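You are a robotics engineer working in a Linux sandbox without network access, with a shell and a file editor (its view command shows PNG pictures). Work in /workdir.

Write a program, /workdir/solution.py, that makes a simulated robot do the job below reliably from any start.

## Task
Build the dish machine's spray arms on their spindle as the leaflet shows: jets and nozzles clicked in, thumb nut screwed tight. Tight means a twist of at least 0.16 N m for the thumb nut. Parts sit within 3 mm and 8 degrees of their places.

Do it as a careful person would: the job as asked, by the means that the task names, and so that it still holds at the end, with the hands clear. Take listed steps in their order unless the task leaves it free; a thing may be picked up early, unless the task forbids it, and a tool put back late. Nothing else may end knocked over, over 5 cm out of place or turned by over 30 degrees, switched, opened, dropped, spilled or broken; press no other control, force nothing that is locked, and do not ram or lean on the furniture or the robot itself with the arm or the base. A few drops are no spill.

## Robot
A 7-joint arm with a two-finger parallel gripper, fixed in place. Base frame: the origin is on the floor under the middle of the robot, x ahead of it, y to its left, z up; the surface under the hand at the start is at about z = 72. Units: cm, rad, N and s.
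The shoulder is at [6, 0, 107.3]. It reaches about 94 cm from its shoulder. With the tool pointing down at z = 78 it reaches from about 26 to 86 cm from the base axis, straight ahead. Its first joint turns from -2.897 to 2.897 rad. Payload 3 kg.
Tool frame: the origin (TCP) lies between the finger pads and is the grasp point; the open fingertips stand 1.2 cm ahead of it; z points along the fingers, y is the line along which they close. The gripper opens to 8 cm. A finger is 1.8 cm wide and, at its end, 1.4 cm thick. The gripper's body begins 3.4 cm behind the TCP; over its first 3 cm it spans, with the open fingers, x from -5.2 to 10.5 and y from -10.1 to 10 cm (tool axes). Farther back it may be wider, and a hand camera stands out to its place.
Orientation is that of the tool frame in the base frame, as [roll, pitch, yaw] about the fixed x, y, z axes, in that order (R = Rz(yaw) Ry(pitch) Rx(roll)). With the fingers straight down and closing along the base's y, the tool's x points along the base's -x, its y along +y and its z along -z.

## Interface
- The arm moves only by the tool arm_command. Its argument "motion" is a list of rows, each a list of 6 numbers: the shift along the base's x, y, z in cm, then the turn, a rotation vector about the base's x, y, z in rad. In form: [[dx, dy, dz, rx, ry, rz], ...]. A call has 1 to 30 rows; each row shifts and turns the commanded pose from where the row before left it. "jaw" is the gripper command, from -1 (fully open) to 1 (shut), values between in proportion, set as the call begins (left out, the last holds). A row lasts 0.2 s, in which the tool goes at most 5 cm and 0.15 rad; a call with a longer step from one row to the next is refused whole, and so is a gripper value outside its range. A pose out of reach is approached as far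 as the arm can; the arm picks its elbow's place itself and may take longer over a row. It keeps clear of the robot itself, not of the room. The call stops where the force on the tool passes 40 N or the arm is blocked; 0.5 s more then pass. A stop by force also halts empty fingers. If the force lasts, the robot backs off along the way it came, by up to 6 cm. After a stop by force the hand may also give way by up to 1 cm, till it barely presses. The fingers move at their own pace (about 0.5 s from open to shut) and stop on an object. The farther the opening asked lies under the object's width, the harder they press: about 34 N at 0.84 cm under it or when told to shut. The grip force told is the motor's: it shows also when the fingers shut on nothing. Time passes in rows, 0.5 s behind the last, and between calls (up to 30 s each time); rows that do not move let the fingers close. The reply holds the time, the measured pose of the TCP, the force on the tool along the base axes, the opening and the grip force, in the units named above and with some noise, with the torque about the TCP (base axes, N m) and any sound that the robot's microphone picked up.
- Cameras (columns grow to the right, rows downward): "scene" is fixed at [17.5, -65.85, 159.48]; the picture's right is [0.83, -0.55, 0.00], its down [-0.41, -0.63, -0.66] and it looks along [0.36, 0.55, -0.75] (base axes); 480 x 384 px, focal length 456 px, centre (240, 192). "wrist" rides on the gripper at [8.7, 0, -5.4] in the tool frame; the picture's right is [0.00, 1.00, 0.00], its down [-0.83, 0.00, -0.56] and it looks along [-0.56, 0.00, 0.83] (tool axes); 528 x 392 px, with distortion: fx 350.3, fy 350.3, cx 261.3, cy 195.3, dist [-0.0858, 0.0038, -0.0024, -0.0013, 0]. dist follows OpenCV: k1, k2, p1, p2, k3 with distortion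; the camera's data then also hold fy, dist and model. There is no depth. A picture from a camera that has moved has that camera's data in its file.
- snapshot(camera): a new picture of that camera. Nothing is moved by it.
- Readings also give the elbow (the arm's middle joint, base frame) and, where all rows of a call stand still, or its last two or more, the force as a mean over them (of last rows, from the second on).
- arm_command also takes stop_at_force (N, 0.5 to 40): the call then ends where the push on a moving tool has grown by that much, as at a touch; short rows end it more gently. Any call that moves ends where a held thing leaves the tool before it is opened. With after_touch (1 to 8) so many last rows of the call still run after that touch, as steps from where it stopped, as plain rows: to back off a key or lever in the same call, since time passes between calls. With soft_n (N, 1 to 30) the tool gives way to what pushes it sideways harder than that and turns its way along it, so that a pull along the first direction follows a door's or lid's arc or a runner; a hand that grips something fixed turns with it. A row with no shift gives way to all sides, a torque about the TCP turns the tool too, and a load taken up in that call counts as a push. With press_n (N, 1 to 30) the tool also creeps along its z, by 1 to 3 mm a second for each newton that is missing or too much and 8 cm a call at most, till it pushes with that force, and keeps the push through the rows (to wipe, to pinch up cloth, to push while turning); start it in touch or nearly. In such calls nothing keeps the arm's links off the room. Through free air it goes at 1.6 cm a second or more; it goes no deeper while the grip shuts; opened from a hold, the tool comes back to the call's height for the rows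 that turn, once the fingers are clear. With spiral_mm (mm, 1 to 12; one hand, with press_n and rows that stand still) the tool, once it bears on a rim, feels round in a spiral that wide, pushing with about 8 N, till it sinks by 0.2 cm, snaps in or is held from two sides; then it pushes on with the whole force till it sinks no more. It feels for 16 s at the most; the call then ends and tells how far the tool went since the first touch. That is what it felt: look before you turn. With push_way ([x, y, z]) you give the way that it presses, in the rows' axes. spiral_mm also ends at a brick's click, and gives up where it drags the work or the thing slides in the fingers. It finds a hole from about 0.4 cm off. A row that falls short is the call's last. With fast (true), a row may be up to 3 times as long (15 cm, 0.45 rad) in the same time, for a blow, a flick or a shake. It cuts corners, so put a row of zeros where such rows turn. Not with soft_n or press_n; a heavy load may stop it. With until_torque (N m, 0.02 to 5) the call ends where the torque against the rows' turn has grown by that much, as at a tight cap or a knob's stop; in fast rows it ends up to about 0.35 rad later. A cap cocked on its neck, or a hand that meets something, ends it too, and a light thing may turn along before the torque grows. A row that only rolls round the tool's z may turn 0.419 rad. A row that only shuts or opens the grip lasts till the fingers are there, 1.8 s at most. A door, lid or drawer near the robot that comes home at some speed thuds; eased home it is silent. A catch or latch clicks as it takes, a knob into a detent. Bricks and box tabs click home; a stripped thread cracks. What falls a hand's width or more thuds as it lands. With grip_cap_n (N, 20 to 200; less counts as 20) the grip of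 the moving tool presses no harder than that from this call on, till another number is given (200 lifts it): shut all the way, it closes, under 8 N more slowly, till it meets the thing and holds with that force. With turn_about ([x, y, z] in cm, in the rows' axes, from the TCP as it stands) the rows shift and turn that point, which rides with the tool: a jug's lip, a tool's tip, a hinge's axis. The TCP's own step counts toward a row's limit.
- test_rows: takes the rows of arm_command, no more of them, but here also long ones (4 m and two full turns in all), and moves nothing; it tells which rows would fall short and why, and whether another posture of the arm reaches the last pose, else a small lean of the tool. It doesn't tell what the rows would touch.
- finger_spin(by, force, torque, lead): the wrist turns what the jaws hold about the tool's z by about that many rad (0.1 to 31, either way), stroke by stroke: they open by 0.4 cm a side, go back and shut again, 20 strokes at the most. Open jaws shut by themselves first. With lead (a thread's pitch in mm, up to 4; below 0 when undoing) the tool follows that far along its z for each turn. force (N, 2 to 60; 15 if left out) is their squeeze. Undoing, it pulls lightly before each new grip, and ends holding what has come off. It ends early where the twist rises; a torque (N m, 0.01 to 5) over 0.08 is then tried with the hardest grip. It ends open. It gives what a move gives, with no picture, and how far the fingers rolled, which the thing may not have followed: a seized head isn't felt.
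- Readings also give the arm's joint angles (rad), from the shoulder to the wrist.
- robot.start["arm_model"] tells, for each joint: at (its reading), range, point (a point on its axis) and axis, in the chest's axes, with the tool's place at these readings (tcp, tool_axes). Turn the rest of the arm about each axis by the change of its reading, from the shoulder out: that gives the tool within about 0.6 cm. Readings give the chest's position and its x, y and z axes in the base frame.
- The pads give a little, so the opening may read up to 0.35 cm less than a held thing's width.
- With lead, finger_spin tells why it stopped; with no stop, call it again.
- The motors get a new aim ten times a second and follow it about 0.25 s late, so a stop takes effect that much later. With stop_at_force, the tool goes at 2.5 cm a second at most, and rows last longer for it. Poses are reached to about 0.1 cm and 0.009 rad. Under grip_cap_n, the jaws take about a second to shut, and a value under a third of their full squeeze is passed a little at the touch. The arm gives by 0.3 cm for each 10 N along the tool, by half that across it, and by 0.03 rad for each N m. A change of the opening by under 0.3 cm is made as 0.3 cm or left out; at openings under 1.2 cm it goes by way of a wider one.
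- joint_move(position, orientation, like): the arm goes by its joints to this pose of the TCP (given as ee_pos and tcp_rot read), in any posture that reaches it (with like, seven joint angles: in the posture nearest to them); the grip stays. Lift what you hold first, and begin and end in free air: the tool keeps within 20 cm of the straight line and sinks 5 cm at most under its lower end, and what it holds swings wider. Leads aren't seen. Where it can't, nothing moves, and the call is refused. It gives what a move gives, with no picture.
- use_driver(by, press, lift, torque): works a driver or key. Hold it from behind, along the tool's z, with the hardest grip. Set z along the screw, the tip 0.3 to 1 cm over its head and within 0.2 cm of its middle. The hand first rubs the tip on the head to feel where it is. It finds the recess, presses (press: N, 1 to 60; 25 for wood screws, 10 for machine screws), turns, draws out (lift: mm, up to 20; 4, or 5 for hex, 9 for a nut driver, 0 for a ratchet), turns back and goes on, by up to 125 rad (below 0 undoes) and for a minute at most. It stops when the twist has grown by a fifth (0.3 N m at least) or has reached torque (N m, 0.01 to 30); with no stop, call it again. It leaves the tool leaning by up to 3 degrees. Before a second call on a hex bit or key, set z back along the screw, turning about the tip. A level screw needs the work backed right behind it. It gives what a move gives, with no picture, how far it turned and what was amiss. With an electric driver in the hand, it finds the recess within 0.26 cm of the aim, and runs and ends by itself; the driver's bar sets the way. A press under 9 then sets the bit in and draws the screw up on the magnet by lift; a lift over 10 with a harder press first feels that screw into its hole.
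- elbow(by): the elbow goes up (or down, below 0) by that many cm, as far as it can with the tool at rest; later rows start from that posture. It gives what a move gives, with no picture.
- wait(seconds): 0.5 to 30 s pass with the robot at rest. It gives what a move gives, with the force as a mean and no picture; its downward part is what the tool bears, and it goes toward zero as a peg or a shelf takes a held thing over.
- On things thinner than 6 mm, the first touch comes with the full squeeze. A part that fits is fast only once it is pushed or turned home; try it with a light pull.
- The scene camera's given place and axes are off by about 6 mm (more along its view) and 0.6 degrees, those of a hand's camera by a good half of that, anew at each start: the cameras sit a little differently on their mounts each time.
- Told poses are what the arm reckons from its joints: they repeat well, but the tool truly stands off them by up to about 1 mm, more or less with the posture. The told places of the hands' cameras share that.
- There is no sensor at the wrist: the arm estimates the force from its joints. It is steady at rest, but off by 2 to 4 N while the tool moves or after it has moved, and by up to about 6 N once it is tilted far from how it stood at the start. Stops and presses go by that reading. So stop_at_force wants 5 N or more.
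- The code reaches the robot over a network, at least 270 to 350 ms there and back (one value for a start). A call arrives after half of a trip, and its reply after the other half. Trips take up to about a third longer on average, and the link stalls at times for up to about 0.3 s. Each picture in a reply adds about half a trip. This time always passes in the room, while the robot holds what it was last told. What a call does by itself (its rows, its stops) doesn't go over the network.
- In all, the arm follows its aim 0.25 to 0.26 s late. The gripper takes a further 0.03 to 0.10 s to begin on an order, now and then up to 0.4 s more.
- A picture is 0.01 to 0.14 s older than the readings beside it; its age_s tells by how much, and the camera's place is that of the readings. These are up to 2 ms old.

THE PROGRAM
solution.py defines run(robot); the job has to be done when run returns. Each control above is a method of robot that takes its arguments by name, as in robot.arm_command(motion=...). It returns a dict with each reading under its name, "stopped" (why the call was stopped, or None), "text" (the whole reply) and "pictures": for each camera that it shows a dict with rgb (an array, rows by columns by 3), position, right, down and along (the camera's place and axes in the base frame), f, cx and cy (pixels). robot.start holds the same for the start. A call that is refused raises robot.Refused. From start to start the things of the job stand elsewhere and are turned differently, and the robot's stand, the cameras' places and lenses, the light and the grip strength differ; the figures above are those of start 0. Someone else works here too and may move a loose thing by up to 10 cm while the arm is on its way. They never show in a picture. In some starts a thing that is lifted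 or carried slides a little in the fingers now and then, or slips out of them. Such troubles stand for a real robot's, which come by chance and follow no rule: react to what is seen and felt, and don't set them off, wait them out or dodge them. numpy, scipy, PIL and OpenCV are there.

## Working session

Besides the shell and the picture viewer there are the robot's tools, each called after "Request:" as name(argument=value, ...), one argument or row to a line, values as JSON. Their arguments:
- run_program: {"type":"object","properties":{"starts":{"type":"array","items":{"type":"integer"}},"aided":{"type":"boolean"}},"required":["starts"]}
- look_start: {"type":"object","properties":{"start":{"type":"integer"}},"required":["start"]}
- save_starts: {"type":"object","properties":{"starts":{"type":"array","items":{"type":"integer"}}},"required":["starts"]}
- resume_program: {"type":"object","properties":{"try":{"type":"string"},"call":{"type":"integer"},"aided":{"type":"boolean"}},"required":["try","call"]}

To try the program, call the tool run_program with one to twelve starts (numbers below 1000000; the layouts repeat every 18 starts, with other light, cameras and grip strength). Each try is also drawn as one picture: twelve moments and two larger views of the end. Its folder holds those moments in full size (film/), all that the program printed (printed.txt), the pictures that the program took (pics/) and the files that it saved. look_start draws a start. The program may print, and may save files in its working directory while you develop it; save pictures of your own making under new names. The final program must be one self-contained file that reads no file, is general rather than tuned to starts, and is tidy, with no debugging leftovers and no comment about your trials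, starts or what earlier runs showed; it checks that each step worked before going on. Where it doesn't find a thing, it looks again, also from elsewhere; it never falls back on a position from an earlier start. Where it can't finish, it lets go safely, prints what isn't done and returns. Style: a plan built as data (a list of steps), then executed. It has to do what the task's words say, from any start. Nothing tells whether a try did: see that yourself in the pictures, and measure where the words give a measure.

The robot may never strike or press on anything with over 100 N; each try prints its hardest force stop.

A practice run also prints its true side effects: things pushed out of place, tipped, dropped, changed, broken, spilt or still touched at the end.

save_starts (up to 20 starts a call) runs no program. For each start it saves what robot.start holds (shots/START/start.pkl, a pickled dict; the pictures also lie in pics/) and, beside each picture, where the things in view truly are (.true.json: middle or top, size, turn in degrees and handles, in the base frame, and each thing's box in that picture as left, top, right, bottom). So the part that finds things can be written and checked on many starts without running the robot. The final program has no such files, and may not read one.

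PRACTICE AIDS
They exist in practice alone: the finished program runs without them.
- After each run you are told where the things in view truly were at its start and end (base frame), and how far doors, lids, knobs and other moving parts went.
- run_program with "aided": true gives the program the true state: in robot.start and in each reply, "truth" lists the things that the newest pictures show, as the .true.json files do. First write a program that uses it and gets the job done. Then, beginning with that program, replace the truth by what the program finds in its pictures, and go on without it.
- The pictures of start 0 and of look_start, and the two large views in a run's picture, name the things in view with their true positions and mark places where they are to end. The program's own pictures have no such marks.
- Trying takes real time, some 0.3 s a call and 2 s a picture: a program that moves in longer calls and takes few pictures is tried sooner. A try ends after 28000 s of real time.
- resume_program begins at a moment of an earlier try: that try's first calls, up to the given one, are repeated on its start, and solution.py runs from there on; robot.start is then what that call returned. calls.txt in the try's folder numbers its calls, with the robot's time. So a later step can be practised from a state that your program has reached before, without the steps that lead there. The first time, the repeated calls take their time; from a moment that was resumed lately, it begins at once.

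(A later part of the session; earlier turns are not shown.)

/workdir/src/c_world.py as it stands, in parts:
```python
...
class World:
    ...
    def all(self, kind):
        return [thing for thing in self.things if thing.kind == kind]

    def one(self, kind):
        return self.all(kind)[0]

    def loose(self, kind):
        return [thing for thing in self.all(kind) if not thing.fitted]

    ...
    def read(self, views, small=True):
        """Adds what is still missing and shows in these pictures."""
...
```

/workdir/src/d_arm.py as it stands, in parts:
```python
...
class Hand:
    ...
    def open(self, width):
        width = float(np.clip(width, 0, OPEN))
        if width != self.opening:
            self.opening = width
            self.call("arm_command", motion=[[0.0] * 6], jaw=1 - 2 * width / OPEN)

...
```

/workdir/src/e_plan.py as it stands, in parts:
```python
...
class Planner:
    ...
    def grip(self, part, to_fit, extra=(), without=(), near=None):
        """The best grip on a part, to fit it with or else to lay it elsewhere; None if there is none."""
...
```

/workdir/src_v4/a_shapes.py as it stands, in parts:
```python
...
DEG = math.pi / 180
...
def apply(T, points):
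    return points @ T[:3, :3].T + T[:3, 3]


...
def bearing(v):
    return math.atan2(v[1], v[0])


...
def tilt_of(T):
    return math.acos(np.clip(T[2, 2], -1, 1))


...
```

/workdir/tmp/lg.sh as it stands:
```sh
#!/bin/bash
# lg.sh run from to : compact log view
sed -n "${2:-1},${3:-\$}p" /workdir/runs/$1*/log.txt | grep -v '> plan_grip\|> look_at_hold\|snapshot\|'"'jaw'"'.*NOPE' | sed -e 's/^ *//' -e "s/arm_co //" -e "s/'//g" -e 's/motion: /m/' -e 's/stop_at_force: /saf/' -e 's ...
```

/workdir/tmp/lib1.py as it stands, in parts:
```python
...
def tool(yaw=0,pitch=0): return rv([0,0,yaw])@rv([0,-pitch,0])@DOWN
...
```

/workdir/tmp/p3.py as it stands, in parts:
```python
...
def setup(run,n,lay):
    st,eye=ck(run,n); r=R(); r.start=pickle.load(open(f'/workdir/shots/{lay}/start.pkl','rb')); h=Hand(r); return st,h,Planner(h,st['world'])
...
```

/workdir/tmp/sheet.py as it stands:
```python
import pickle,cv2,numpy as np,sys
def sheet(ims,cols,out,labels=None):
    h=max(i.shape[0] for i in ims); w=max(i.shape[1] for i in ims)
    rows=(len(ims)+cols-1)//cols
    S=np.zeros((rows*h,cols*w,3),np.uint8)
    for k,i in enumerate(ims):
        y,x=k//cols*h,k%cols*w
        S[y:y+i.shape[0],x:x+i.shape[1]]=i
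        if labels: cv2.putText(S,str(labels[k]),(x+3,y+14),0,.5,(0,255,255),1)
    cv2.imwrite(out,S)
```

```bash
cd /workdir && cat src/c_world.py
```

```text
# ------------------------------------------------------------------- world

HALF_TURN = pose(axes=spin(Z * math.pi))
TIPPING = 4 * DEG


@dataclass(eq=False)
class Thing:
    kind: str
    at: np.ndarray
    score: float = 0.0
    fitted: bool = False
    host: "Thing" = None
    rest: float = TABLE
    studied: bool = False

    @property
    def shape(self):
        return KINDS[self.kind][0]

    @property
    def colour(self):
        return KINDS[self.kind][1]

    @property
    def middle(self):
        return apply(self.at, self.shape.middle)

    @property
    def small(self):
        return self.shape.reach < 3

    @property
    def heading(self):
        return bearing(self.at[:3, 0])


class Canvas:
    """Pictures laid together as a map seen from above, at a height that may vary over the map."""

    CELL = 0.25

    def __init__(self, views, height):
        self.views = views
        spread = np.array([(x, y, 1) for x in (-0.8, 0.8) for y in (-0.6, 0.6)])
        rays = [(view.camera[:3, 3], spread @ view.camera[:3, :3].T) for view in views]
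        feet = np.concatenate([eye + ray * (eye[2] - TABLE) / np.maximum(-ray[:, 2:], 0.6) for eye, ray in rays])
        self.origin = np.floor(feet.min(0)[:2])
        xy = np.stack(np.meshgrid(*[np.arange(a, b, self.CELL) for a, b in zip(self.origin, feet.max(0))]), -1)
        self.points = np.dstack([xy, height(xy) if callable(height) else np.full(xy.shape[:2], height)])
        self.pixels = [view.project(self.points).astype("f4") for view in views]
        self.nearness = [(30 / norm(self.points - view.camera[:3, 3], axis=-1)) ** 4 for view in views]

    def layer(self, name, hide=()):
        """The map of a colour, with the things in hide left out, and where it was seen at all."""
        total, weight = 0, 0
        for view, pixels, nearness in zip(self.views, self.pixels, self.nearness):
            counts = lookup(view.layer("clear") * view.without(hide).free, pixels) * nearness
            total, weight = total + counts * lookup(view.layer(name), pixels), weight + counts
        return (total / (weight + 1e-3)).astype("f4"), weight > 0.01

    def peaks(self, image, least, apart):
        """Places where the image is highest, best first."""
        size = 2 * int(apart / self.CELL) + 1
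        image = image + np.linspace(0, 1e-3, image.size, dtype="f4").reshape(image.shape)
        tops = (image >= cv2.dilate(image, np.ones((size, size)))) & (image > least)
        return self.points[tops][np.argsort(-image[tops])]

    def stencil_match(self, image, shape, reach, headings):
        """The pose at which the image is most set within a flat shape and most clear around it."""
        ticks = np.arange(-reach, reach + 0.01, self.CELL)
        grid = np.stack(np.meshgrid(ticks, ticks, [0.3]), -1)[:, :, 0]
        best = (-1, None)
        for heading in headings:
            local = grid @ spin(Z * heading)
            inner = shape.holds(local).astype("f4")
            around = cv2.dilate(inner, np.ones((13, 13))) - cv2.dilate(inner, np.ones((3, 3)))
            if shape is LEAFLET_FOOT:
                around *= (local[..., 0] < 1.5) * np.where(abs(local[..., 1]) > shape.high[1], 5, 1)
            score = cv2.filter2D(image, -1, inner / inner.sum() - around / around.sum())
            spot = np.unravel_index(score.argmax(), score.shape)
            if score[spot] > best[0]:
                best = (score[spot], pose((*self.points[spot][:2], TABLE), spin(Z * heading)))
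        return best


def nearest_views(views, point, count=4):
    """The pictures that show a small thing at this point whole, nearest first."""
    spread = point + 1.3 * np.array([X, -X, Y, -Y])
    showing = [view for view in views if view.shows(spread).all()]
    return sorted(showing, key=lambda view: norm(view.camera[:3, 3] - point))[:count]


def guesses(shape):
    """The ways in which a small part may have come to rest."""
    tilts = (0, 40, 90) if shape.two_faced else (0, 45, 90, 135, 180)
    return [tipped(k * math.pi / 4, tilt * DEG) for tilt in tilts for k in range(8 if tilt % 180 else 1)]


def underside(shape, T):
    return apply(T, shape.skin)[:, 2].min()


def at_rest(shape, T, floor=TABLE):
    """The pose of rest on a flat top that is nearest to T."""
    tilt = 90 * DEG if shape in (JET, NOZZLE) else round(tilt_of(T) / (90 * DEG)) * 90 * DEG
    hinge = level(bearing(T[:3, 2]) + math.pi / 2)
    T = nudged(T, np.r_[0, 0, 0, hinge * (tilt - tilt_of(T))], apply(T, shape.middle))
    return shifted(T, Z * (floor - underside(shape, T)))


class World:
    """The things that have been found, and the part of the table that is known to be bare."""

    SURE = 0.45

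    def __init__(self):
        self.things = []
        self.bare = np.zeros((0, 2))
        self.last_seen, self.refuted = None, []

    def all(self, kind):
        return [thing for thing in self.things if thing.kind == kind]

    def one(self, kind):
        return self.all(kind)[0]

    def loose(self, kind):
        return [thing for thing in self.all(kind) if not thing.fitted]

    def fitted(self):
        return [thing for thing in self.things if thing.fitted]

    def lose(self, thing, near):
        self.things.remove(thing)
        self.refuted.append(thing.middle)
        self.last_seen = np.r_[near[:2], TABLE]

    def arms(self):
        return [thing for thing in self.fitted() if thing.shape.sockets]

    def riders(self, arm):
        return [thing for thing in self.things if thing.host is arm]

    def stance(self, arm, heading, side=0):
        """The pose of a fitted arm: level, or with one end tipped down as far as the play of its hub allows."""
        tip = nudged(np.eye(4), np.r_[0, 0, 0, Y * TIPPING * side], arm.shape.pivot * (side, 1, 1))
        return pose((*self.one("spindle").at[:2, 3], arm.rest), spin(Z * heading)) @ tip

    def place(self, thing, at):
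        """Notes a thing's new pose, and that of the parts fitted to it."""
        change = at @ inv(thing.at)
        for rider in self.riders(thing) + [thing]:
            rider.at = change @ rider.at

    @contextlib.contextmanager
    def supposing(self, moves):
        """For a while, takes things to be at other poses."""
        before = [(thing, thing.at) for thing in self.things]
        try:
            for thing, at in moves:
                self.place(thing, at)
            yield
        finally:
            for thing, at in before:
                thing.at = at

    def missing(self):
        return [kind for kind, (_, _, count) in KINDS.items() if len(self.all(kind)) < count]

    def ground(self, xy):
        """The height of what a part at these places rests on."""
        height = np.full(xy.shape[:-1], TABLE)
        for rack in self.all("rack"):
            local = (xy - rack.at[:2, 3]) @ rack.at[:2, :2]
            height[(abs(local) < RACK.high[:2]).all(-1)] += RACK.high[2]
        return height

    def read(self, views, small=True):
        """Adds what is still missing and shows in these pictures."""
        for kind in self.missing():
            if KINDS[kind][0].reach > 3:
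                self._find_large(views, kind)
        kinds = [kind for kind in self.missing() if KINDS[kind][0].reach < 3]
        if small and kinds:
            canvas = Canvas(views, lambda xy: self.ground(xy) + 1.0)
            for kind in kinds:
                self._find_small(canvas, kind)

    def _find_large(self, views, kind):
        shape, colour, count = KINDS[kind]
        flat, top, headings = shape, shape.seat or shape.high[2], np.arange(0, 180, 4) * DEG
        if kind == "spindle":
            top, headings = 0.5, [0]
        elif kind == "leaflet":
            if not self.all("spindle"):
                return
            flat, top = LEAFLET_FOOT, 0.5
            headings = bearing(self.one("spindle").middle) + np.arange(-60, 61, 3) * DEG
        canvas = Canvas(views, TABLE + top)
        while len(self.all(kind)) < count:
            image, _ = canvas.layer(colour, [thing for thing in self.things if not thing.small])
            score, at = canvas.stencil_match(image, flat, math.ceil(flat.high[:2].max()) + 4, headings)
            at = fit(views, shape, at, [1, 1, 0.05, 0.002, 0.002, 0.1], ROUGH[:2] + FINE, colour)
            thing = Thing(kind, at, edge_score(views, shape, at))
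            if score < 0.45 or thing.score < 0.4:
                return
            self.things.append(thing)

    def _find_small(self, canvas, kind):
        shape, colour, count = KINDS[kind]
        tall = self.all("leaflet") + self.fitted()
        arms = self.all("wash arm") + self.all("rinse arm")
        image, _ = canvas.layer(colour, self.things if kind == "nut" else tall + arms * (kind == "spacer"))
        blur = 0.45 * shape.high[0] / canvas.CELL
        seeds = list(canvas.peaks(cv2.GaussianBlur(image, (0, 0), blur), 0.2, shape.high[0])[:24])
        if kind == "nut":
            holes, _ = canvas.layer("hole", tall + arms + [thing for thing in self.things if thing.small])
            seeds += list(canvas.peaks(cv2.GaussianBlur(holes, (0, 0), 1.2), 0.12, 1.5)[:24])
        found = [self.identify(canvas.views, kind, seed) for seed in seeds if self.on_table(seed, 1.0)]
        for thing in sorted(filter(None, found), key=lambda thing: -thing.score):
            apart = all(norm(other.middle - thing.middle) > 1.3 for other in self.things)
            lenient = kind == "nut" and all(norm(point - thing.middle) > 3 for point in self.refuted)
            if apart and thing.score > (0.3 if lenient else self.SURE) and len(self.all(kind)) < count:
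                self.things.append(thing)

    def map_table(self, views):
        canvas = Canvas(views, TABLE)
        image, _ = canvas.layer("table")
        bare = cv2.erode((image > 0.5).astype("u1"), np.ones((5, 5)))
        _, labels, stats, _ = cv2.connectedComponentsWithStats(bare)
        main = labels == 1 + stats[1:, cv2.CC_STAT_AREA].argmax()
        self.bare = np.vstack([self.bare, canvas.points[::4, ::4, :2][main[::4, ::4]]])
        self.rim = cv2.convexHull(self.bare.astype("f4"))

    def on_table(self, point, margin):
        return cv2.pointPolygonTest(self.rim, (float(point[0]), float(point[1])), True) > margin

    def in_sight(self, thing, views):
        """Whether any of the pictures has a free view of a loose thing's place."""
        return not thing.small or bool(nearest_views([view.without(self.fitted()) for view in views], thing.middle))

    def recognise(self, thing, views):
        """Sets a loose thing's pose by new pictures; False if they don't show it where it was."""
        views = [view.without(self.fitted()) for view in views]
        if thing.small:
            found = self.identify(views, thing.kind, thing.middle, thing.at)
        else:
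            at = fit(views, thing.shape, thing.at, [1, 1, 0.1, 0.01, 0.01, 0.1], ROUGH[1:] + FINE, thing.colour)
            found = Thing(thing.kind, at, edge_score(views, thing.shape, at))
        if found is None or found.score < self.SURE or norm(found.middle - thing.middle) > 2.5:
            return False
        thing.at, thing.score = found.at, found.score
        return True

    def follow_arms(self, views, held=()):
        """Finds how the fitted arms, which spin freely and can tip a little, stand now."""
        for arm in sorted(self.arms(), key=lambda thing: -thing.rest):
            showing = [view.without(held) for view in views if view.overlooks(arm.shape, arm.at)]
            arm.score = 0.0
            if showing:
                self._follow_arm(arm, showing)

    def _follow_arm(self, arm, views):
        above = [thing for thing in self.fitted() if thing.at[2, 3] > arm.at[2, 3] + 0.1]
        clear = [view.without(above) for view in views]

        def refined(headings):
            fits = [fit(clear, arm.shape, self.stance(arm, heading, side), [0.1, 0.1, 0.08, 0.006, 0.006, 0.1],
                        [(0.5, False)] + FINE) for heading in headings for side in (0, 1, -1)]
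            return [(edge_score(clear, arm.shape, at) - 0.5 * tilt_of(at), at) for at in fits]

        def filled(at):
            return sum(paint_score(views, rider.shape, at @ inv(arm.at) @ rider.at, rider.colour)
                       for rider in self.riders(arm))
        arm.score, at = max(refined([arm.heading]), key=FIRST)
        if arm.score < 0.5:
            headings = [heading for heading in arm.heading + np.arange(-90, 90, 2) * DEG
                        if any(view.overlooks(arm.shape, self.stance(arm, heading)) for view in views)]
            headings.sort(key=lambda heading: -edge_score(views, arm.shape, self.stance(arm, heading)))
            arm.score, at = max([(arm.score + 0.08, at)] + refined(headings[:4]), key=FIRST)
        if norm(turn_between(arm.at, at)) > 20 * DEG and filled(at @ HALF_TURN) > filled(at) + 0.4:
            at = at @ HALF_TURN
        if arm.score > 0.35:
            self.place(arm, at)

    def follow_stem(self, part, reach, views, clicked):
        """Finds how a part stands in a socket: how deep, and leaning which way. False if it isn't there."""
        arm, end = part.host, part.shape.low * Z
        views = [view.without([rider for rider in self.riders(arm) if rider is not part]) for view in views]
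        leans = [0 * X] + [level(k * math.pi / 3) * 9 * DEG for k in range(6)]
        stances = [(0.35, lean) for lean in leans] + [(depth, 0 * X) for depth in (0.0, 0.15, 0.6, -end[2])]
        found = []
        for depth, lean in stances:
            start = arm.at @ pose((reach, 0, arm.shape.seat - depth), spin(lean)) @ pose(-end)
            at = fit(views, part.shape, start, [0.03, 0.03, 0.1, 0.06, 0.06, 1e-3], ROUGH[2:] + FINE, part.colour,
                     pivot=end)
            found.append((agreement(views, part.shape, at, part.colour) + 0.12 * (clicked and depth == -end[2]), at))
        part.score, at = max(found, key=FIRST)
        if part.score > self.SURE:
            part.at = at
        return part.score > self.SURE

    def identify(self, views, kind, seed, known=None):
        """The best pose of a small part near the seed, out of all the ways it may lie."""
        shape, colour, _ = KINDS[kind]
        views = nearest_views(views, seed)
        if not views:
            return None
        paint = None if kind == "nut" else colour
        rough = [(reach, bool(paint)) for reach, _ in ROUGH]
        floor = self.ground(seed[None, :2])[0]
        starts = [] if known is None else [known]
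        for axes in guesses(shape):
            T = pose(seed - axes @ shape.middle, axes)
            starts.append(shifted(T, Z * (floor - underside(shape, T))))
        lift = 0.8 if len(views) > 1 else 0.1

        def best(poses, turn, passes, count):
            poses = [fit(views, shape, T, [1, 1, lift, turn, turn, 0.4], passes, paint) for T in poses]
            scored = [Thing(kind, T, agreement(views, shape, T, colour)) for T in poses
                      if underside(shape, T) > TABLE - 0.6]
            return sorted(scored, key=lambda thing: -thing.score)[:count]
        likely = best(starts, 0.05, rough + FINE[:1], 4)
        return next(iter(best([thing.at for thing in likely], 0.2, FINE, 1)), None)
```

```bash
cd /workdir && cat tmp/p3.py && cat tmp/dv.py && ls runs | tail -8 && ls runs/037_start210 | tr '\n' ' ' | cut -c1-1500 && W=200 bash tmp/lg.sh 037_start210 2>/dev/null | tail -30
```

```text
exec(open('/workdir/tmp/dv.py').read())
class R: pass
def setup(run,n,lay):
    st,eye=ck(run,n); r=R(); r.start=pickle.load(open(f'/workdir/shots/{lay}/start.pkl','rb')); h=Hand(r); return st,h,Planner(h,st['world'])
def why(pl,held,arm,reach):
    w=pl.world; ob=pl.obstacles(); below=pl.obstacles(arm,*w.riders(arm))
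    tools=[mouth(arm,reach)@pose(axes=spin(Z*t))@inv(held.hold) for t in ROUND]
    st=pl.hand.chain.postures(tools,pl.hand.joints)[1]
    hv=pl.hand.chain.postures([shifted(hovering(t),up*Z) for up in (0,HIGHER) for t in tools],pl.hand.joints)[1].reshape(2,-1).max(0)
    s=''
    for t,a,b in zip(tools,st,hv):
        gap=held.width+.8; sunk=shifted(t,-Z*TIPPING*abs(reach)); landed=shifted(landing(t,arm,reach),.8*Z)
        if a==np.inf: c='.'
        elif b==np.inf: c=','
        elif below.body(sunk)<.15: c='b'
        elif below.fingers(sunk,gap)<.1: c='f'
        elif ob.hand(hovering(t),gap,(NOZZLE,held.hold))<.25: c='h'
        elif ob.body(landed)<.2: c='l'
        elif below.body(shifted(landed,-Z*TIPPING*abs(reach)))<.15: c='L'
        elif pl.crowding(ob,shifted(t,.3*Z),gap,(0,2,5),-.3) is None: c='c'
        else: c='O'
        s+=c
    return s
if __name__=='__main__':
  for run,lay,line,kind,reach in (('036_start199',1,730,'rinse arm',-11),('036_start199',1,944,'rinse arm',-5.5),('036_start207',9,451,'wash arm',-6.5),('035_start198',0,822,'rinse arm',-5.5)):
    import re
    n=max(int(m) for m in re.findall(r'#(\d+)',''.join(open(rdir(run)+'/log.txt').readlines()[:line])))
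    st,h,pl=setup(run,n,lay); w=pl.world; arm=w.one(kind)
    print(run,reach,[round(a.heading/DEG) for a in w.arms()],[round(a.heading/DEG) for a in st['ghosts']],w.one('spindle').at[:2,3])
    for p,o in ((-75,(-1.15,0,.8)),(-80,(-1.05,0,.72)),(-86,(-1.03,0,.65))):
        print('  ',p,why(pl,Grip(None,None,pose(o,hand_axes(0,p*DEG).T),1.44),arm,reach))
import sys,glob,pickle,time,os
sys.path.insert(0,'/workdir/tmp')
from sheet import sheet
for _f in sorted(glob.glob('/workdir/src/[a-z]_*.py')): exec(compile(open(_f).read(),_f,'exec'))
np.set_printoptions(suppress=True,linewidth=200,precision=3)
RUNS=sorted(glob.glob('/workdir/runs/00[89]_*'))
def load(f,eye):
    d=pickle.load(open(f,'rb')); v=View(d['pic'],8. if d['gap']>7.8 else d['gap'],eye); v.d=d; v.rgb=d['pic']['rgb']; return v
def overlay(v,items,centre=None,half=60,s=4,gamma=1,dots=True):
    if centre is None: centre=v.project(apply(items[0][1],items[0][0].middle))
    hw=np.array([half,half] if np.isscalar(half) else half)
    M=np.array([[s,0,s*(hw[0]-centre[0])],[0,s,s*(hw[1]-centre[1])]],float)
    im=cv2.warpAffine(np.ascontiguousarray(v.rgb[:,:,::-1]),M,(int(2*hw[0]*s),int(2*hw[1]*s)),flags=cv2.INTER_CUBIC)
    im=(255*(im/255.)**gamma).astype('u1')
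    for sh,T in items:
        _,px,n,o=v.contour(sh,inv(v.camera)@T)
        for p,oo in zip(px@M[:,:2].T+M[:,2],o):
            if dots: cv2.circle(im,(int(p[0]*4),int(p[1]*4)),4,(0,255,255) if oo else (255,0,255),-1,cv2.LINE_AA,2)
    return im
NAME={'arm bearing':'bearing','arm spacer':'spacer','thrust washer':'washer','rinse nozzle':'nozzle','thumb nut':'nut','nozzle rack':'rack','jet rack':'rack','spray arm leaflet':'leaflet'}
def truth_poses(t):
    k=NAME.get(t['name'],t['name']); sh=KINDS[k][0]; c=np.array(t['centre'],float); yaw=t['yaw']*DEG; tilt=t['tilt']*DEG
    if k=='rack': return k,[pose((c[0],c[1],72),spin(Z*yaw))]
    if k=='leaflet': return k,[pose(c,spin(Z*yaw))]
    Rs=[spin(Z*yaw)] if t['tilt']==0 else [tipped(yaw+j*np.pi/2,tilt) for j in range(4)]
    return k,[pose(c-R@sh.middle,R) for R in Rs]
def world(i):
    eye=Eye(); eye.mount,eye.white,eye.table,th,bare=pickle.load(open(f'/workdir/tmp/w{i}.pkl','rb'))
    w=World(); w.things=[Thing(*t) for t in th]; w.bare=bare; w.rim=cv2.convexHull(bare.astype('f4'))
    return w,[load(f'{RUNS[i]}/s{j}.pkl',eye) for j in range(6)],pickle.load(open(RUNS[i]+'/truth.pk','rb'))
def _revive(o,memo):
    if id(o) in memo: return memo[id(o)]
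    if isinstance(o,dict) and '__cls' in o:
        x=memo[id(o)]=object.__new__(globals()[o['__cls']]); x.__dict__.update({k:_revive(v,memo) for k,v in o.items() if k!='__cls'}); return x
    if isinstance(o,dict): return {k:_revive(v,memo) for k,v in o.items()}
    if isinstance(o,list): return [_revive(v,memo) for v in o]
    if isinstance(o,tuple): return tuple(_revive(v,memo) for v in o)
    return o
def rdir(n): return glob.glob(f'/workdir/runs/{n}*')[0]
def ck(run,n):
    """latest checkpoint at or before call n -> (state, eye)"""
    f=[f for f in sorted(glob.glob(rdir(run)+'/ck*.pkl')) if int(f[-7:-4])<=n][-1]
    i,st,eye,aim,op=_revive(pickle.load(open(f,'rb')),{}); return st,eye
def vw(run,n,eye=None): return load(f'{rdir(run)}/v{n:03d}.pkl',eye or ck(run,n)[1])
036_start204
036_start207
037_start208
037_start209
037_start210
037_start213
037_start214
037_start215
calls.txt ck000.pkl ck012.pkl ck016.pkl ck105.pkl ck126.pkl ck146.pkl ck165.pkl ck225.pkl ck268.pkl ck313.pkl ck353.pkl ck372.pkl ck391.pkl ck434.pkl ck447.pkl ck489.pkl ck530.pkl ck550.pkl ck557.pkl ck564.pkl ck572.pkl ck579.pkl ck587.pkl ck594.pkl film film.png log.txt pics printed.txt solution.py v002.pkl v004.pkl v006.pkl v008.pkl v010.pkl v012.pkl v014.pkl v016.pkl v019.pkl v021.pkl v026.pkl v028.pkl v035.pkl v037.pkl v042.pkl v044.pkl v051.pkl v053.pkl v058.pkl v060.pkl v067.pkl v069.pkl v074.pkl v076.pkl v083.pkl v085.pkl v090.pkl v092.pkl v101.pkl v104.pkl v108.pkl v110.pkl v113.pkl v115.pkl v120.pkl v122.pkl v129.pkl v132.pkl v137.pkl v139.pkl v146.pkl v149.pkl v151.pkl v156.pkl v158.pkl v165.pkl v168.pkl v170.pkl v175.pkl v179.pkl v187.pkl v189.pkl v194.pkl v197.pkl v199.pkl v204.pkl v211.pkl v212.pkl v214.pkl v217.pkl v219.pkl v225.pkl v229.pkl v231.pkl v236.pkl v239.pkl v241.pkl v247.pkl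 v252.pkl v253.pkl v255.pkl v259.pkl v262.pkl v268.pkl v272.pkl v274.pkl v279.pkl v283.pkl v285.pkl v290.pkl v297.pkl v298.pkl v300.pkl v304.pkl v308.pkl v313.pkl v317.pkl v319.pkl v324.pkl v326.pkl v328.pkl v333.pkl v338.pkl v339.pkl v341.pkl v344.pkl v347.pkl v353.pkl v356.pkl v358.pkl v363.pkl v365.pkl v372.pkl v375.pkl v377.pkl v382.pkl v384.pkl v391.pkl v394.pkl v396.pkl v401.pkl v404.pkl v406.pkl v411.pkl v419.pkl v420.pkl v422.pkl v426.pkl v429.pkl v434.pkl v438.pkl v440.pkl v445.pkl v450.pkl v452.pkl v457.pkl v460.pkl v462.pkl v467.pkl v473.pkl v474.pkl v476.pkl v480.pkl v4
> clear_round nozzle@[ 51.94 -20.2 72.72] tilt=88 s=0.74 | err=[ 0.04 0. -0.08] ttilt=90 tyaw=-60.0
= plan_grip None (3.6s)
!! HITCH take there is no way to grip the nozzle
!! HITCH set_in there is no way to grip the nozzle
!! HITCH plug there is no way to grip the nozzle
fourth nozzle in the rinse arm: there is no way to grip the nozzle
> recover
#594 {m4} p=[52.12, -19.63, 89.12] F=[-0.1, 0.6, -0.1] gap=7.98 
===== step 14 fourth nozzle in the rinse arm after call 594 cpu=406
> plug nozzle -5.5
> set_in nozzle rinse arm@[66.46 14.02 82.11] tilt=0 s=0.67 yaw=-126.3 | err=[-0.04 0.02 0.01] ttilt=0 tyaw=54.0 -5.5
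> take nozzle@[ 51.94 -20.2 72.72] tilt=88 s=0.74 | err=[ 0.04 0. -0.08] ttilt=90 tyaw=-60.0
= plan_grip None (3.7s)
> uncover nozzle@[ 51.94 -20.2 72.72] tilt=88 s=0.74 | err=[ 0.04 0. -0.08] ttilt=90 tyaw=-60.0
= plan_grip None (3.7s)
> study nozzle@[ 51.94 -20.2 72.72] tilt=88 s=0.74 | err=[ 0.04 0. -0.08] ttilt=90 tyaw=-60.0
#595 {m14} p=[51.58, -19.79, 85.18] F=[0.9, 0.5, -2.1] gap=7.98 
#597 {m15} p=[51.47, -20.59, 85.19] F=[-1.9, 1.1, -1.2] gap=7.98 
#599 {m10} p=[50.91, -22.75, 84.97] F=[0.5, -0.3, -1.2] gap=7.98 
= recognise True nozzle@[ 51.94 -20.17 72.73] tilt=88 s=0.78 | err=[ 0.04 0.03 -0.07] ttilt=90 tyaw=-60.0 (1.1s)
= plan_grip None (4.0s)
> clear_round nozzle@[ 51.94 -20.17 72.73] tilt=88 s=0.78 | err=[ 0.04 0.03 -0.07] ttilt=90 tyaw=-60.0
= plan_grip None (4.2s)
!! HITCH take there is no way to grip the nozzle
!! HITCH set_in there is no way to grip the nozzle
!! HITCH plug there is no way to grip the nozzle
fourth nozzle in the rinse arm: there is no way to grip the nozzle
> recover
#601 {m4} p=[50.91, -22.7, 88.95] F=[-1.8, -0.4, -1.1] gap=7.98 
Not done: fourth nozzle in the rinse arm; washer on the spindle; arms crossed; thumb nut screwed tight; arms still crossed
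```

```bash
cd /workdir && sed -n 1,265p src/a_shapes.py | sed -n '1,30p;150,265p'; cat tmp/dev_tail.py; cat tmp/lg.sh
```

```text
"""Builds the dish machine's spray arms on their spindle, as the leaflet shows.

Lengths are in cm and angles in rad. A pose is a 4 x 4 matrix; a part's own z is
the axis that points up once it is fitted.
"""
import contextlib
import copy
import itertools
import math
from dataclasses import dataclass
from operator import itemgetter

import cv2
import numpy as np
from numpy.linalg import inv, norm
from scipy.spatial import cKDTree
from scipy.spatial.transform import Rotation

DEG = math.pi / 180
TABLE = 72.0
OPEN = 8.0
X, Y, Z = np.eye(3)
FIRST = itemgetter(0)


# ---------------------------------------------------------------- geometry

def unit(v):
    v = np.asarray(v, float)
    return v / (norm(v, axis=-1, keepdims=True) + 1e-12)
            out, way, count = np.insert(signs, k, 0), np.eye(3)[k], max(1, int(2 * half[k] / step))
            rows += [(middle + half * (out + way * s), way, unit(out))
                     for s in (np.arange(count) + 0.5) * 2 / count - 1]
        self.rims = np.array(rows) @ frame[:3, :3].T + np.outer((1, 0, 0), frame[:3, 3])
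        ticks = [np.linspace(a, b, 2 + int((b - a) / step / 1.2)) for a, b in zip(self.low, self.high)]
        grid = np.stack(np.meshgrid(*ticks), -1).reshape(-1, 3)
        self.skin = apply(frame, grid[((grid == self.low) | (grid == self.high)).any(1)])
        self.lumps = [self.skin]

    def edges(self, eye):
        return self.rims

    def holds(self, points):
        local = (points - self.frame[:3, 3]) @ self.frame[:3, :3]
        return ((local > self.low) & (local < self.high)).all(-1)


class Mark:
    """Edges drawn on a face, with no body of their own."""

    def __init__(self, rows):
        self.rims = np.array(rows, float)
        self.skin, self.lumps = self.rims[:1, 0], []

    @classmethod
    def circle(cls, radius, at):
        return cls([(at + radius * level(a), level(a + math.pi / 2), Z) for a in np.arange(16) * math.pi / 8])

    def edges(self, eye):
        return self.rims

    def holds(self, points):
        return np.zeros(points.shape[:-1], bool)


class Shape:
    """A kind of thing: its solids, and the band of its axis where the pads take it."""

    DEPTHS = np.array([0.04, 0.1, 0.2, 0.35, 0.55, 0.8, 1.2, 1.7, 2.4, 3.4, 5.0])

    def __init__(self, *solids, band=None, width=None, two_faced=False, on_fingers=False):
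        self.solids, self.band, self.width = solids, band, width
        self.sockets, self.seat = (), None
        self.two_faced, self.on_fingers = two_faced, on_fingers
        self.skin = np.concatenate([solid.skin for solid in solids])
        self.low, self.high = self.skin.min(0), self.skin.max(0)
        self.middle = (self.low + self.high) / 2
        self.reach = norm(self.skin - self.middle, axis=1).max()

    def holds(self, points):
        return np.any([solid.holds(points) for solid in self.solids], 0)

    def edges(self, eye):
        """The edges that the eye sees, and which of them lie on the outline."""
        rows = np.concatenate([solid.edges(eye) for solid in self.solids])
        probe = rows[:, 0] + 0.06 * rows[:, 2]
        depths = np.r_[-self.DEPTHS, 0, self.DEPTHS]
        march = probe[:, None] + unit(probe - eye)[:, None] * depths[:, None]
        hit = self.holds(march)
        seen = ~hit[:, depths <= 0].any(1)
        return rows[seen], ~hit[seen].any(1)


def ring(radius, height):
    return Shape(Lathe([(radius, 0), (radius, height)], bore=0.65, bevel=0.035),
                 band=(0, height), width=2 * radius, two_faced=True)


class SprayArm(Shape):
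    """A bar along x with a hub and end caps. Its sockets are given by their reach along the bar."""

    def __init__(self, half, bar, seat, hub, height, reaches, mouth):
        sockets, stops = [side * reach for reach in reaches for side in (1, -1)], (hub * 0.8, half, half + 0.8)
        super().__init__(Lathe([(hub, 0), (hub, height)], bore=0.65),
                         *[Block((min(ends), -bar / 2, 0), (max(ends), bar / 2, seat))
                           for side in (1, -1) for ends in side * np.array([stops[:2], stops[1:]])],
                         *[Mark.circle(mouth, np.array([x, 0, seat])) for x in sockets],
                         band=(0, height), width=2 * hub)
        self.sockets, self.seat, self.bar, self.mouth = sockets, seat, bar, mouth
        self.pivot = np.array([hub - 0.5, 0, height / 2])
        self.socket = Shape(Mark.circle(mouth, 0 * Z), Mark([(x * X + side * bar / 2 * Y, X, side * Y)
                                                             for x in np.linspace(-1.5, 1.5, 6) for side in (1, -1)]))


JET = Shape(Lathe([(0.39, -1.0), (0.52, -0.82), (0.52, 0), (1.025, 0), (1.03, 1.1), (0.6, 1.61)]),
            Mark.circle(0.275, 1.61 * Z), band=(0, 1.1), width=2.1)
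NOZZLE = Shape(Lathe([(0.28, -0.79), (0.38, -0.63), (0.385, 0), (0.72, 0), (0.72, 1.12), (0.39, 1.52)], step=0.16),
               Mark.circle(0.135, 1.53 * Z), band=(0, 1.12), width=1.46)
BEARING, SPACER, WASHER = ring(1.8, 1.0), ring(1.4, 2.2), ring(1.5, 0.4)
NUT = Shape(Lathe([(0.92, 0), (0.92, 0.4), (1.68, 0.4), (1.68, 1.6)], bore=0.45), band=(0.4, 1.6), width=3.4)
WASH_ARM = SprayArm(15, 3.0, 1.8, 2.4, 2.4, (6.5, 12.5), 0.6)
RINSE_ARM = SprayArm(13, 2.0, 1.4, 1.8, 2.0, (5.5, 11.0), 0.46)
BOSS, SHOULDER, TIP = 3.5, 11.5, 12.7
SPINDLE = Shape(Lathe([(5, 0), (5, 0.5), (2.2, 0.5), (2.2, BOSS), (0.6, BOSS), (0.6, SHOULDER),
                       (0.4, SHOULDER), (0.4, TIP)], step=0.35))
BOLTS = Shape(*[Lathe([(0.52, 0.5), (0.52, 0.9)], at=3.7 * level((k + 0.5) * math.pi / 2)) for k in range(4)])
RACK = Shape(Block((-10, -5.5, 0), (10, 5.5, 2.0)))
LEAFLET = Shape(Block((0, -21, 0), (0.3, 21, 29.7), 1.0, pose((0, 0, 0.45), spin(Y * 30.5 * DEG))),
                Block((0.3, -21, 0), (19.3, 21, 0.4), 1.5))
LEAFLET_FOOT = Shape(Block((0, -21, 0), (3, 21, 1)))

# Each kind of thing: its shape, the colour it is found by, and how many there are.
KINDS = {
    "spindle": (SPINDLE, "grey", 1),
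    "leaflet": (LEAFLET, "grey", 1),
    "rack": (RACK, "grey", 2),
    "wash arm": (WASH_ARM, "grey", 1),
    "rinse arm": (RINSE_ARM, "grey", 1),
    "bearing": (BEARING, "green", 1),
    "red jet": (JET, "red", 2),
    "blue jet": (JET, "blue", 2),
    "washer": (WASHER, "orange", 1),
    "nozzle": (NOZZLE, "brass", 4),
    "spacer": (SPACER, "black", 1),
    "nut": (NUT, "grey", 1),
}


# ===== dev tail =====
import re, sys as _sys, pickle as _pk, time as _time, traceback as _tb
np.set_printoptions(suppress=True, linewidth=220, precision=2)
_NAME={'arm bearing':'bearing','arm spacer':'spacer','thrust washer':'washer','rinse nozzle':'nozzle','thumb nut':'nut','nozzle rack':'rack','jet rack':'rack','spray arm leaflet':'leaflet'}
class _S: gap=8; depth=0; n=0; truth=None; job=None; out=None
def _log(*a): print('  '*_S.depth+' '.join(str(x) for x in a))
def _tr(thing,at=None):
    c=[t for t in (_S.truth or []) if _NAME.get(t['name'],t['name'])==thing.kind]
    m=thing.middle if at is None else apply(at,thing.shape.middle)
    s=f'{thing.kind}@{m} tilt={tilt_of(thing.at if at is None else at)/DEG:.0f} s={thing.score:.2f}'
    if thing.shape.sockets: s+=f' yaw={bearing((thing.at if at is None else at)[:3,0])/DEG:.1f}'
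    if not c: return s
    t=min(c,key=lambda t:norm(m-t['centre']))
    return s+f" | err={m-t['centre']} ttilt={t['tilt']} tyaw={t['yaw']}"
class _Proxy:
    def __init__(s,r): s._r=r; s.start=r.start; s.Refused=r.Refused
    def __getattr__(s,name):
        def f(**k):
            _S.n+=1
            r=getattr(s._r,name)(**k)
            extra=[l[:230] for l in r['text'].split('\n') if not l.startswith(('time','ee_pos','tcp_rot','contact','moment','finger_gap','grasp_f','joint','elbow:','chest','mean force','truth'))]
            if name=='snapshot':
                _S.truth=r.get('truth')
                if SAVE: _pk.dump(dict(pic=r['pictures']['wrist'],gap=_S.gap,truth=_S.truth),open(f'v{_S.n:03d}.pkl','wb'))
                _log(f'#{_S.n} snapshot')
            else:
                _S.gap=r['finger_gap']
                kk={a:(len(b) if a=='motion' else np.round(b,2)) for a,b in k.items()}
                _log(f"#{_S.n} {name[:6]} {kk} t={r['time']} p={r['ee_pos']} F={r['contact_force']} gap={r['finger_gap']}",(f"M={r['moment']}" if name=='finger_spin' else ''),(r['stopped'] or '')[:200].split(': the force on the tool changed')[0],[e for e in extra if not e.startswith('stopped')] or '')
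            return r
        return f
def _wrap(cls,name,after=None):
    f=getattr(cls,name)
    def g(self,*a,**k):
        t=_time.process_time()
        if cls is Job and name not in ('slide_in','right_stem','plan_grip','look_at_hold','sits','clicked_in'): _log('>',name,*[_tr(x) if isinstance(x,Thing) else x for x in a if not isinstance(x,(np.ndarray,list))])
        if cls is Job: _S.depth+=1
        try:
            r=f(self,*a,**k)
            if after: _log('=',name,after(self,r,*a),f'({_time.process_time()-t:.1f}s)')
            return r
        except Hitch as h:
            if cls is Job: _log('!! HITCH',name,h)
            raise
        finally:
            if cls is Job: _S.depth-=1
    setattr(cls,name,g); g.__name__=name
def _hold(h): return f'o={h[:3,3]} pitch={hand_pitch(h)/DEG:.1f} y={h[1,2]:.2f}'
def _tool(T): return 'None' if T is None else f'{T[:3,3]} head={bearing(np.cross(T[:3,1],Z))/DEG:.0f} pitch={math.atan2(-T[2,0],-T[2,2])/DEG:.0f}'
def _last(s,r,*a): return '; '.join(_tr(t) for t in s.world.fitted() if t.kind==(a[0] if a else 'nut'))
_wrap(Job,'survey',lambda s,r:'\n'.join(_tr(t) for t in s.world.things))
_wrap(Job,'measure_spindle',lambda s,r:f'{s.axis} heading {s.heading/DEG:.1f} leaflet {bearing(s.world.one("leaflet").at[:3,1])/DEG:.1f}')
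for _n in ('make_room','take','lay','study','turn','cross_arms','recover','uncover','clear_round','set_arms','unscrew'): _wrap(Job,_n)
_wrap(Job,'sits',lambda s,r,p,v:f'{r} '+_tr(p))
_wrap(Job,'set_in'); _wrap(Job,'slide_in',lambda s,r,*a:f'depth={r:.2f} z'+_zs()); _wrap(Job,'press_home'); _wrap(Job,'straighten'); _wrap(Job,'clicked_in',lambda s,r,p,reach,*a:f'{r} '+_lean(p,reach)+' TRUTH '+_state(s.hand))
def _lean(p,reach):
    l=inv(p.host.at)@p.at; return f"in={p.host.shape.seat-apply(l,p.shape.low*Z)[2]:.2f} lean r{l[0,2]*np.sign(reach)/DEG:.0f} t{l[1,2]*np.sign(reach)/DEG:.0f} s={p.score:.2f}"
_wrap(World,'follow_stem',lambda s,r,p,reach,v,c:f'{r} '+_lean(p,reach))
def _state(hand):
    if not _S.truth: return ''
    p=hand.measured[:3,3]
    c=[x for x in _S.truth if x['name'] in('rinse nozzle','red jet','blue jet')]
    if not c: return ''
    n=min(c,key=lambda x:norm(p-x['centre'])); noz=n['name']=='rinse nozzle'
    a=[x for x in _S.truth if x['name']==('rinse arm' if noz else 'wash arm')]
    if not a: return ''
    a=a[0]; y=a['yaw']*DEG; v=np.array(n['centre'])-a['centre']; r=v@level(y)
    deep=(83.67 if noz else 79.6)-n['centre'][2]-a['tilt']*DEG*(abs(r)-1.4)
    return f"t{n['tilt']} a{a['tilt']} y{a['yaw']:.0f} r{abs(r):.2f} tan{np.sign(r)*v@level(y+math.pi/2):.2f} in{deep:.2f}"
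def _spy(name):
    f=getattr(Hand,name)
    def g(self,*a,**k):
        r=f(self,*a,**k); who=_sys._getframe(1).f_code.co_name
        if who in('set_in','push_in','press_home','slide_in','straighten') and _S.truth:
            self.look(); _log('TRUTH',who,name,a[-1] if name=='bear_down' else a[1],_state(self),'SNAP' if self.snapped else '',f"F{self.push:.0f}",_zs() if name=='bear_down' else '')
        return r
    setattr(Hand,name,g)
_spy('feel'); _spy('bear_down')
_fo=Hand.follow
def _follow(self,*a,**k):
    r=_fo(self,*a,**k)
    if _sys._getframe(1).f_code.co_name=='slide_in': _S.zs=_S.__dict__.get('zs','')+f' {100*(self.measured-self.aim)[2,3]:.0f}'
    if _sys._getframe(1).f_code.co_name=='bear_down': _S.zs=_S.__dict__.get('zs','')+f' {self.push:.0f}'
    return r
Hand.follow=_follow
def _zs():
    z=_S.__dict__.get('zs',''); _S.zs=''; return z
_wrap(Job,'right_stem',lambda s,r,*a:(s.hand.look(),_log('TRUTH righted',r,_state(s.hand)))[1] if _S.truth else r)
_wrap(Job,'over_socket',lambda s,r,*a:_tool(r)+f' ERR rel={wrap(bearing(r[:3,2])-bearing(s.axis-r[:3,3]))/DEG:.0f}')
_wrap(Job,'over_tip',lambda s,r,*a:_tool(r)+f' ERR {(s.hand.measured-r)[:3,3]}')
for _n in ('thread','plug','screw'): _wrap(Job,_n)
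_wrap(Job,'_read',lambda s,r,*a:s.world.missing())
_wrap(Job,'look_at_hold',lambda s,r:_hold(s.held.hold)+' '+_tr(s.held.part,r[1].at))
_wrap(World,'recognise',lambda s,r,t,v:f'{r} '+_tr(t))
_wrap(World,'follow_arms',lambda s,r,*a:'; '.join(re.sub(r'@.*?tilt=\d+','',_tr(t),1) for t in s.arms()))
_wrap(Job,'plan_grip',lambda s,r,*a:r and f'{_tool(r.tool)} {_hold(r.hold)} c={r.cost:.1f} w={r.width} op={r.opening:.1f}')
_wrap(Planner,'spot',lambda s,r,*a:_tool(r))
_wrap(Planner,'working_arms',lambda s,r:[round(bearing(t.at[:3,0])/DEG) for t in r])
DEV_HOOK
PLAN=[(n,getattr(Job,f.__name__),*a) for n,f,*a in PLAN]
def _checkpoint(i,f):
    def g(job,*a):
        _S.job=job
        st={k:v for k,v in job.__dict__.items() if k not in('hand','planner')}
        class P(_pk.Pickler):
            def reducer_override(s,o):
                if type(o).__name__ in('Thing','World','Grip','Eye'): return (dict,(),None,None,iter([('__cls',type(o).__name__)]+list(o.__dict__.items())))
                return NotImplemented
        P(open(f'ck{_S.n:03d}.pkl','wb')).dump((i,st,job.hand.eye,job.hand.aim,job.hand.opening))
        _log(f'===== step {i} {PLAN[i][0]} after call {_S.n} cpu={_time.process_time():.0f}')
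        return f(job,*a)
    return g
PLAN=[(n,_checkpoint(i,f),*a) for i,(n,f,*a) in enumerate(PLAN)]
def _revive(o,memo):
    if id(o) in memo: return memo[id(o)]
    if isinstance(o,dict) and '__cls' in o:
        x=memo[id(o)]=object.__new__(globals()[o['__cls']]); x.__dict__.update({k:_revive(v,memo) for k,v in o.items() if k!='__cls'}); return x
    if isinstance(o,dict): return {k:_revive(v,memo) for k,v in o.items()}
    if isinstance(o,list): return [_revive(v,memo) for v in o]
    if isinstance(o,tuple): return tuple(_revive(v,memo) for v in o)
    return o
_run=run
def run(robot):
    global PLAN
    out=_sys.stdout; _sys.stdout=open('log.txt','w',buffering=1); _S.depth=0; _S.n=0
    try:
        if RESUME:
            import base64
            i,st,eye,aim,op=_revive(_pk.loads(base64.b64decode(RESUME)),{})
            def init(self,robot):
                self.standing=None; self.__dict__.update(st); self.hand=Hand(robot); self.hand.eye=eye; self.hand.aim=aim; self.hand.opening=op; self.planner=Planner(self.hand,self.world)
            Job.__init__=init; _S.n=RESUME_N
            full=PLAN; PLAN=[(n,(lambda *a:None) if k<i else f,*a) for k,(n,f,*a) in enumerate(full)]
        _run(_Proxy(robot))
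    except Exception:
        print('CRASH',_tb.format_exc())
    _sys.stdout.close(); _sys.stdout=out
    L=open('log.txt').read().split('\n')
    print('\n'.join([l[:110] for l in L if any(l.startswith(p[0]+':') for p in PLAN)][:8]+[l[:200] for l in L[-(8 if any(l.startswith('CRASH') for l in L) else 2):]]))
#!/bin/bash
# lg.sh run from to : compact log view
sed -n "${2:-1},${3:-\$}p" /workdir/runs/$1*/log.txt | grep -v '> plan_grip\|> look_at_hold\|snapshot\|'"'jaw'"'.*NOPE' | sed -e 's/^ *//' -e "s/arm_co //" -e "s/'//g" -e 's/motion: /m/' -e 's/stop_at_force: /saf/' -e 's/the force on the tool changed.*of\b//' -e 's/: the force on the tool changed[^[]*//' -e 's/  */ /g' -e 's/ t=[0-9.]*//' | cut -c1-${W:-200}
```

```bash
cd /workdir && export OMP_NUM_THREADS=1 OPENBLAS_NUM_THREADS=1 && cat > tmp/q1.py <<'EOF'
exec(open('/workdir/tmp/p3.py').read().split("if __name__")[0])
st,h,pl=setup('037_start210',594,12); w=pl.world; w.refuted=[]
for t in w.things:
    if not t.fitted: print(t.kind,t.middle,round(tilt_of(t.at)/DEG),round(bearing(t.at[:3,2])/DEG),round(t.heading/DEG))
nut=w.one('nut'); noz=w.loose('nozzle')[0]
for part,wo in ((nut,[]),(nut,[noz]),(noz,[nut])):
    g=pl.grip(part,False,without=wo); print(part.kind,g and (g.cost,g.opening,g.tool[:3,3]))
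rack=min(w.all('rack'),key=lambda r:norm(r.middle-nut.middle))
print(apply(inv(rack.at),nut.middle),apply(inv(rack.at),noz.middle),inv(rack.at)[:3,:3]@noz.at[:3,2])
EOF
python tmp/q1.py
```

```text
spindle [66.469 14.013 78.35 ] 0 0 90
leaflet [96.72  16.602 85.031] 0 72 0
rack [61.098 35.922 72.939] 0 -115 94
rack [ 59.113 -13.079  72.924] 0 98 93
washer [ 62.127 -16.965  74.684] 1 60 0
nut [ 51.882 -17.554  72.801] 1 -38 0
nozzle [ 51.939 -20.195  72.723] 88 30 29
nut None
nut (np.float64(0.4518128454230774), 4.9, array([ 51.957, -17.559,  73.474]))
nozzle (np.float64(2.17524347035321), 2.16, array([ 51.943, -20.193,  73.838]))
[-4.077  7.463  0.876] [-6.718  7.549  0.796] [ 0.453 -0.891  0.037]
```

```bash
cd /workdir && grep -n "HITCH take\|met something" runs/037_start214/log.txt | head -20; n=$(grep -n "met something" runs/037_start214/log.txt | head -1 | cut -d: -f1); W=220 bash tmp/lg.sh 037_start214 $((n-22)) $((n+4)); grep -n "def finger_boxes" -A8 src/b_vision.py
```

```text
227:    !! HITCH take there is no clear way for the hand
242:    !! HITCH take there is no clear way for the hand
259:    !! HITCH take there is no clear way for the hand
275:    !! HITCH take there is no clear way for the hand
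290:    !! HITCH take there is no clear way for the hand
313:    !! HITCH take the fingers met something on their way to the nozzle
314:  !! HITCH make_room the fingers met something on their way to the nozzle
315:clear the space round the spindle: the fingers met something on their way to the nozzle
330:    !! HITCH take there is no clear way for the hand
345:    !! HITCH take there is no clear way for the hand
!! HITCH make_room there is no clear way for the hand
clear the space round the spindle: there is no clear way for the hand
> recover
===== step 2 clear the space round the spindle after call 142 cpu=112
> make_room
> take nozzle@[ 85.55 -21.23 72.71] tilt=92 s=0.80 | err=[0.05 0.07 0.01] ttilt=90 tyaw=54.0
= plan_grip [ 85.68 -21.32 73.5 ] head=144 pitch=-15 o=[-0.35 -0.37 0.71] pitch=165.0 y=1.00 c=1.9 w=2.328996458589174 op=3.8 (0.9s)
#143 {m20} p=[85.62, -21.3, 83.49] F=[0.3, 1.0, -0.7] gap=3.87 
#144 {m1, jaw: np.float64(0.04)} p=[85.62, -21.3, 83.52] F=[0.3, 1.0, -0.6] gap=3.87 
= follow_arms (0.0s)
= recognise True nozzle@[ 85.57 -21.28 72.68] tilt=91 s=0.81 | err=[ 0.07 0.02 -0.02] ttilt=90 tyaw=54.0 (0.4s)
= plan_grip [ 85.62 -21.31 73.51] head=144 pitch=-15 o=[-0.28 -0.37 0.77] pitch=165.0 y=1.00 c=2.2 w=2.3223709031644724 op=3.8 (0.9s)
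#146 {m1, jaw: np.float64(0.04)} p=[85.62, -21.3, 83.52] F=[0.3, 1.1, -0.6] gap=3.87 
#147 {m6} p=[85.61, -21.22, 77.01] F=[-0.6, 1.2, -1.3] gap=3.87 
= follow_arms (0.0s)
= recognise True nozzle@[ 85.56 -21.3 72.76] tilt=92 s=0.78 | err=[ 0.06 -0. 0.06] ttilt=90 tyaw=54.0 (0.8s)
= plan_grip [ 85.56 -21.3 73.6 ] head=145 pitch=-30 o=[-0.41 -0.36 0.71] pitch=150.0 y=1.00 c=2.6 w=2.3307829130795312 op=3.8 (1.0s)
#149 {m1, jaw: np.float64(0.04)} p=[85.61, -21.23, 77.03] F=[-0.7, 1.2, -1.3] gap=3.87 
#150 {m5} p=[85.55, -21.26, 76.59] F=[2.6, -1.6, 0.3] gap=3.87 
#151 {m11, safnp.int64(8)} p=[85.17, -20.71, 75.65] F=[0.4, 1.4, -0.6] gap=3.87 stopped in row 10: the arm was blocked (forearm on something outside); the commanded pose is now the measured one [the forearm leant on some
!! HITCH take the fingers met something on their way to the nozzle
!! HITCH make_room the fingers met something on their way to the nozzle
clear the space round the spindle: the fingers met something on their way to the nozzle
> recover
#152 {m4} p=[85.16, -20.7, 79.65] F=[0.1, 1.6, -1.1] gap=3.87 [hardest press of base, trunk or arm so far: 46 N, stops so far: 1]
25:def finger_boxes(gap):
26-    boxes = np.array(FINGER) + Y * gap / 2
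27-    return np.concatenate([boxes, np.sort(boxes * (1, -1, 1), axis=1)])
28-
29-
30-def corners_of(boxes):
31-    picks = np.array(list(itertools.product((0, 1), repeat=3)))
32-    return boxes[:, picks, np.arange(3)]
33-
```

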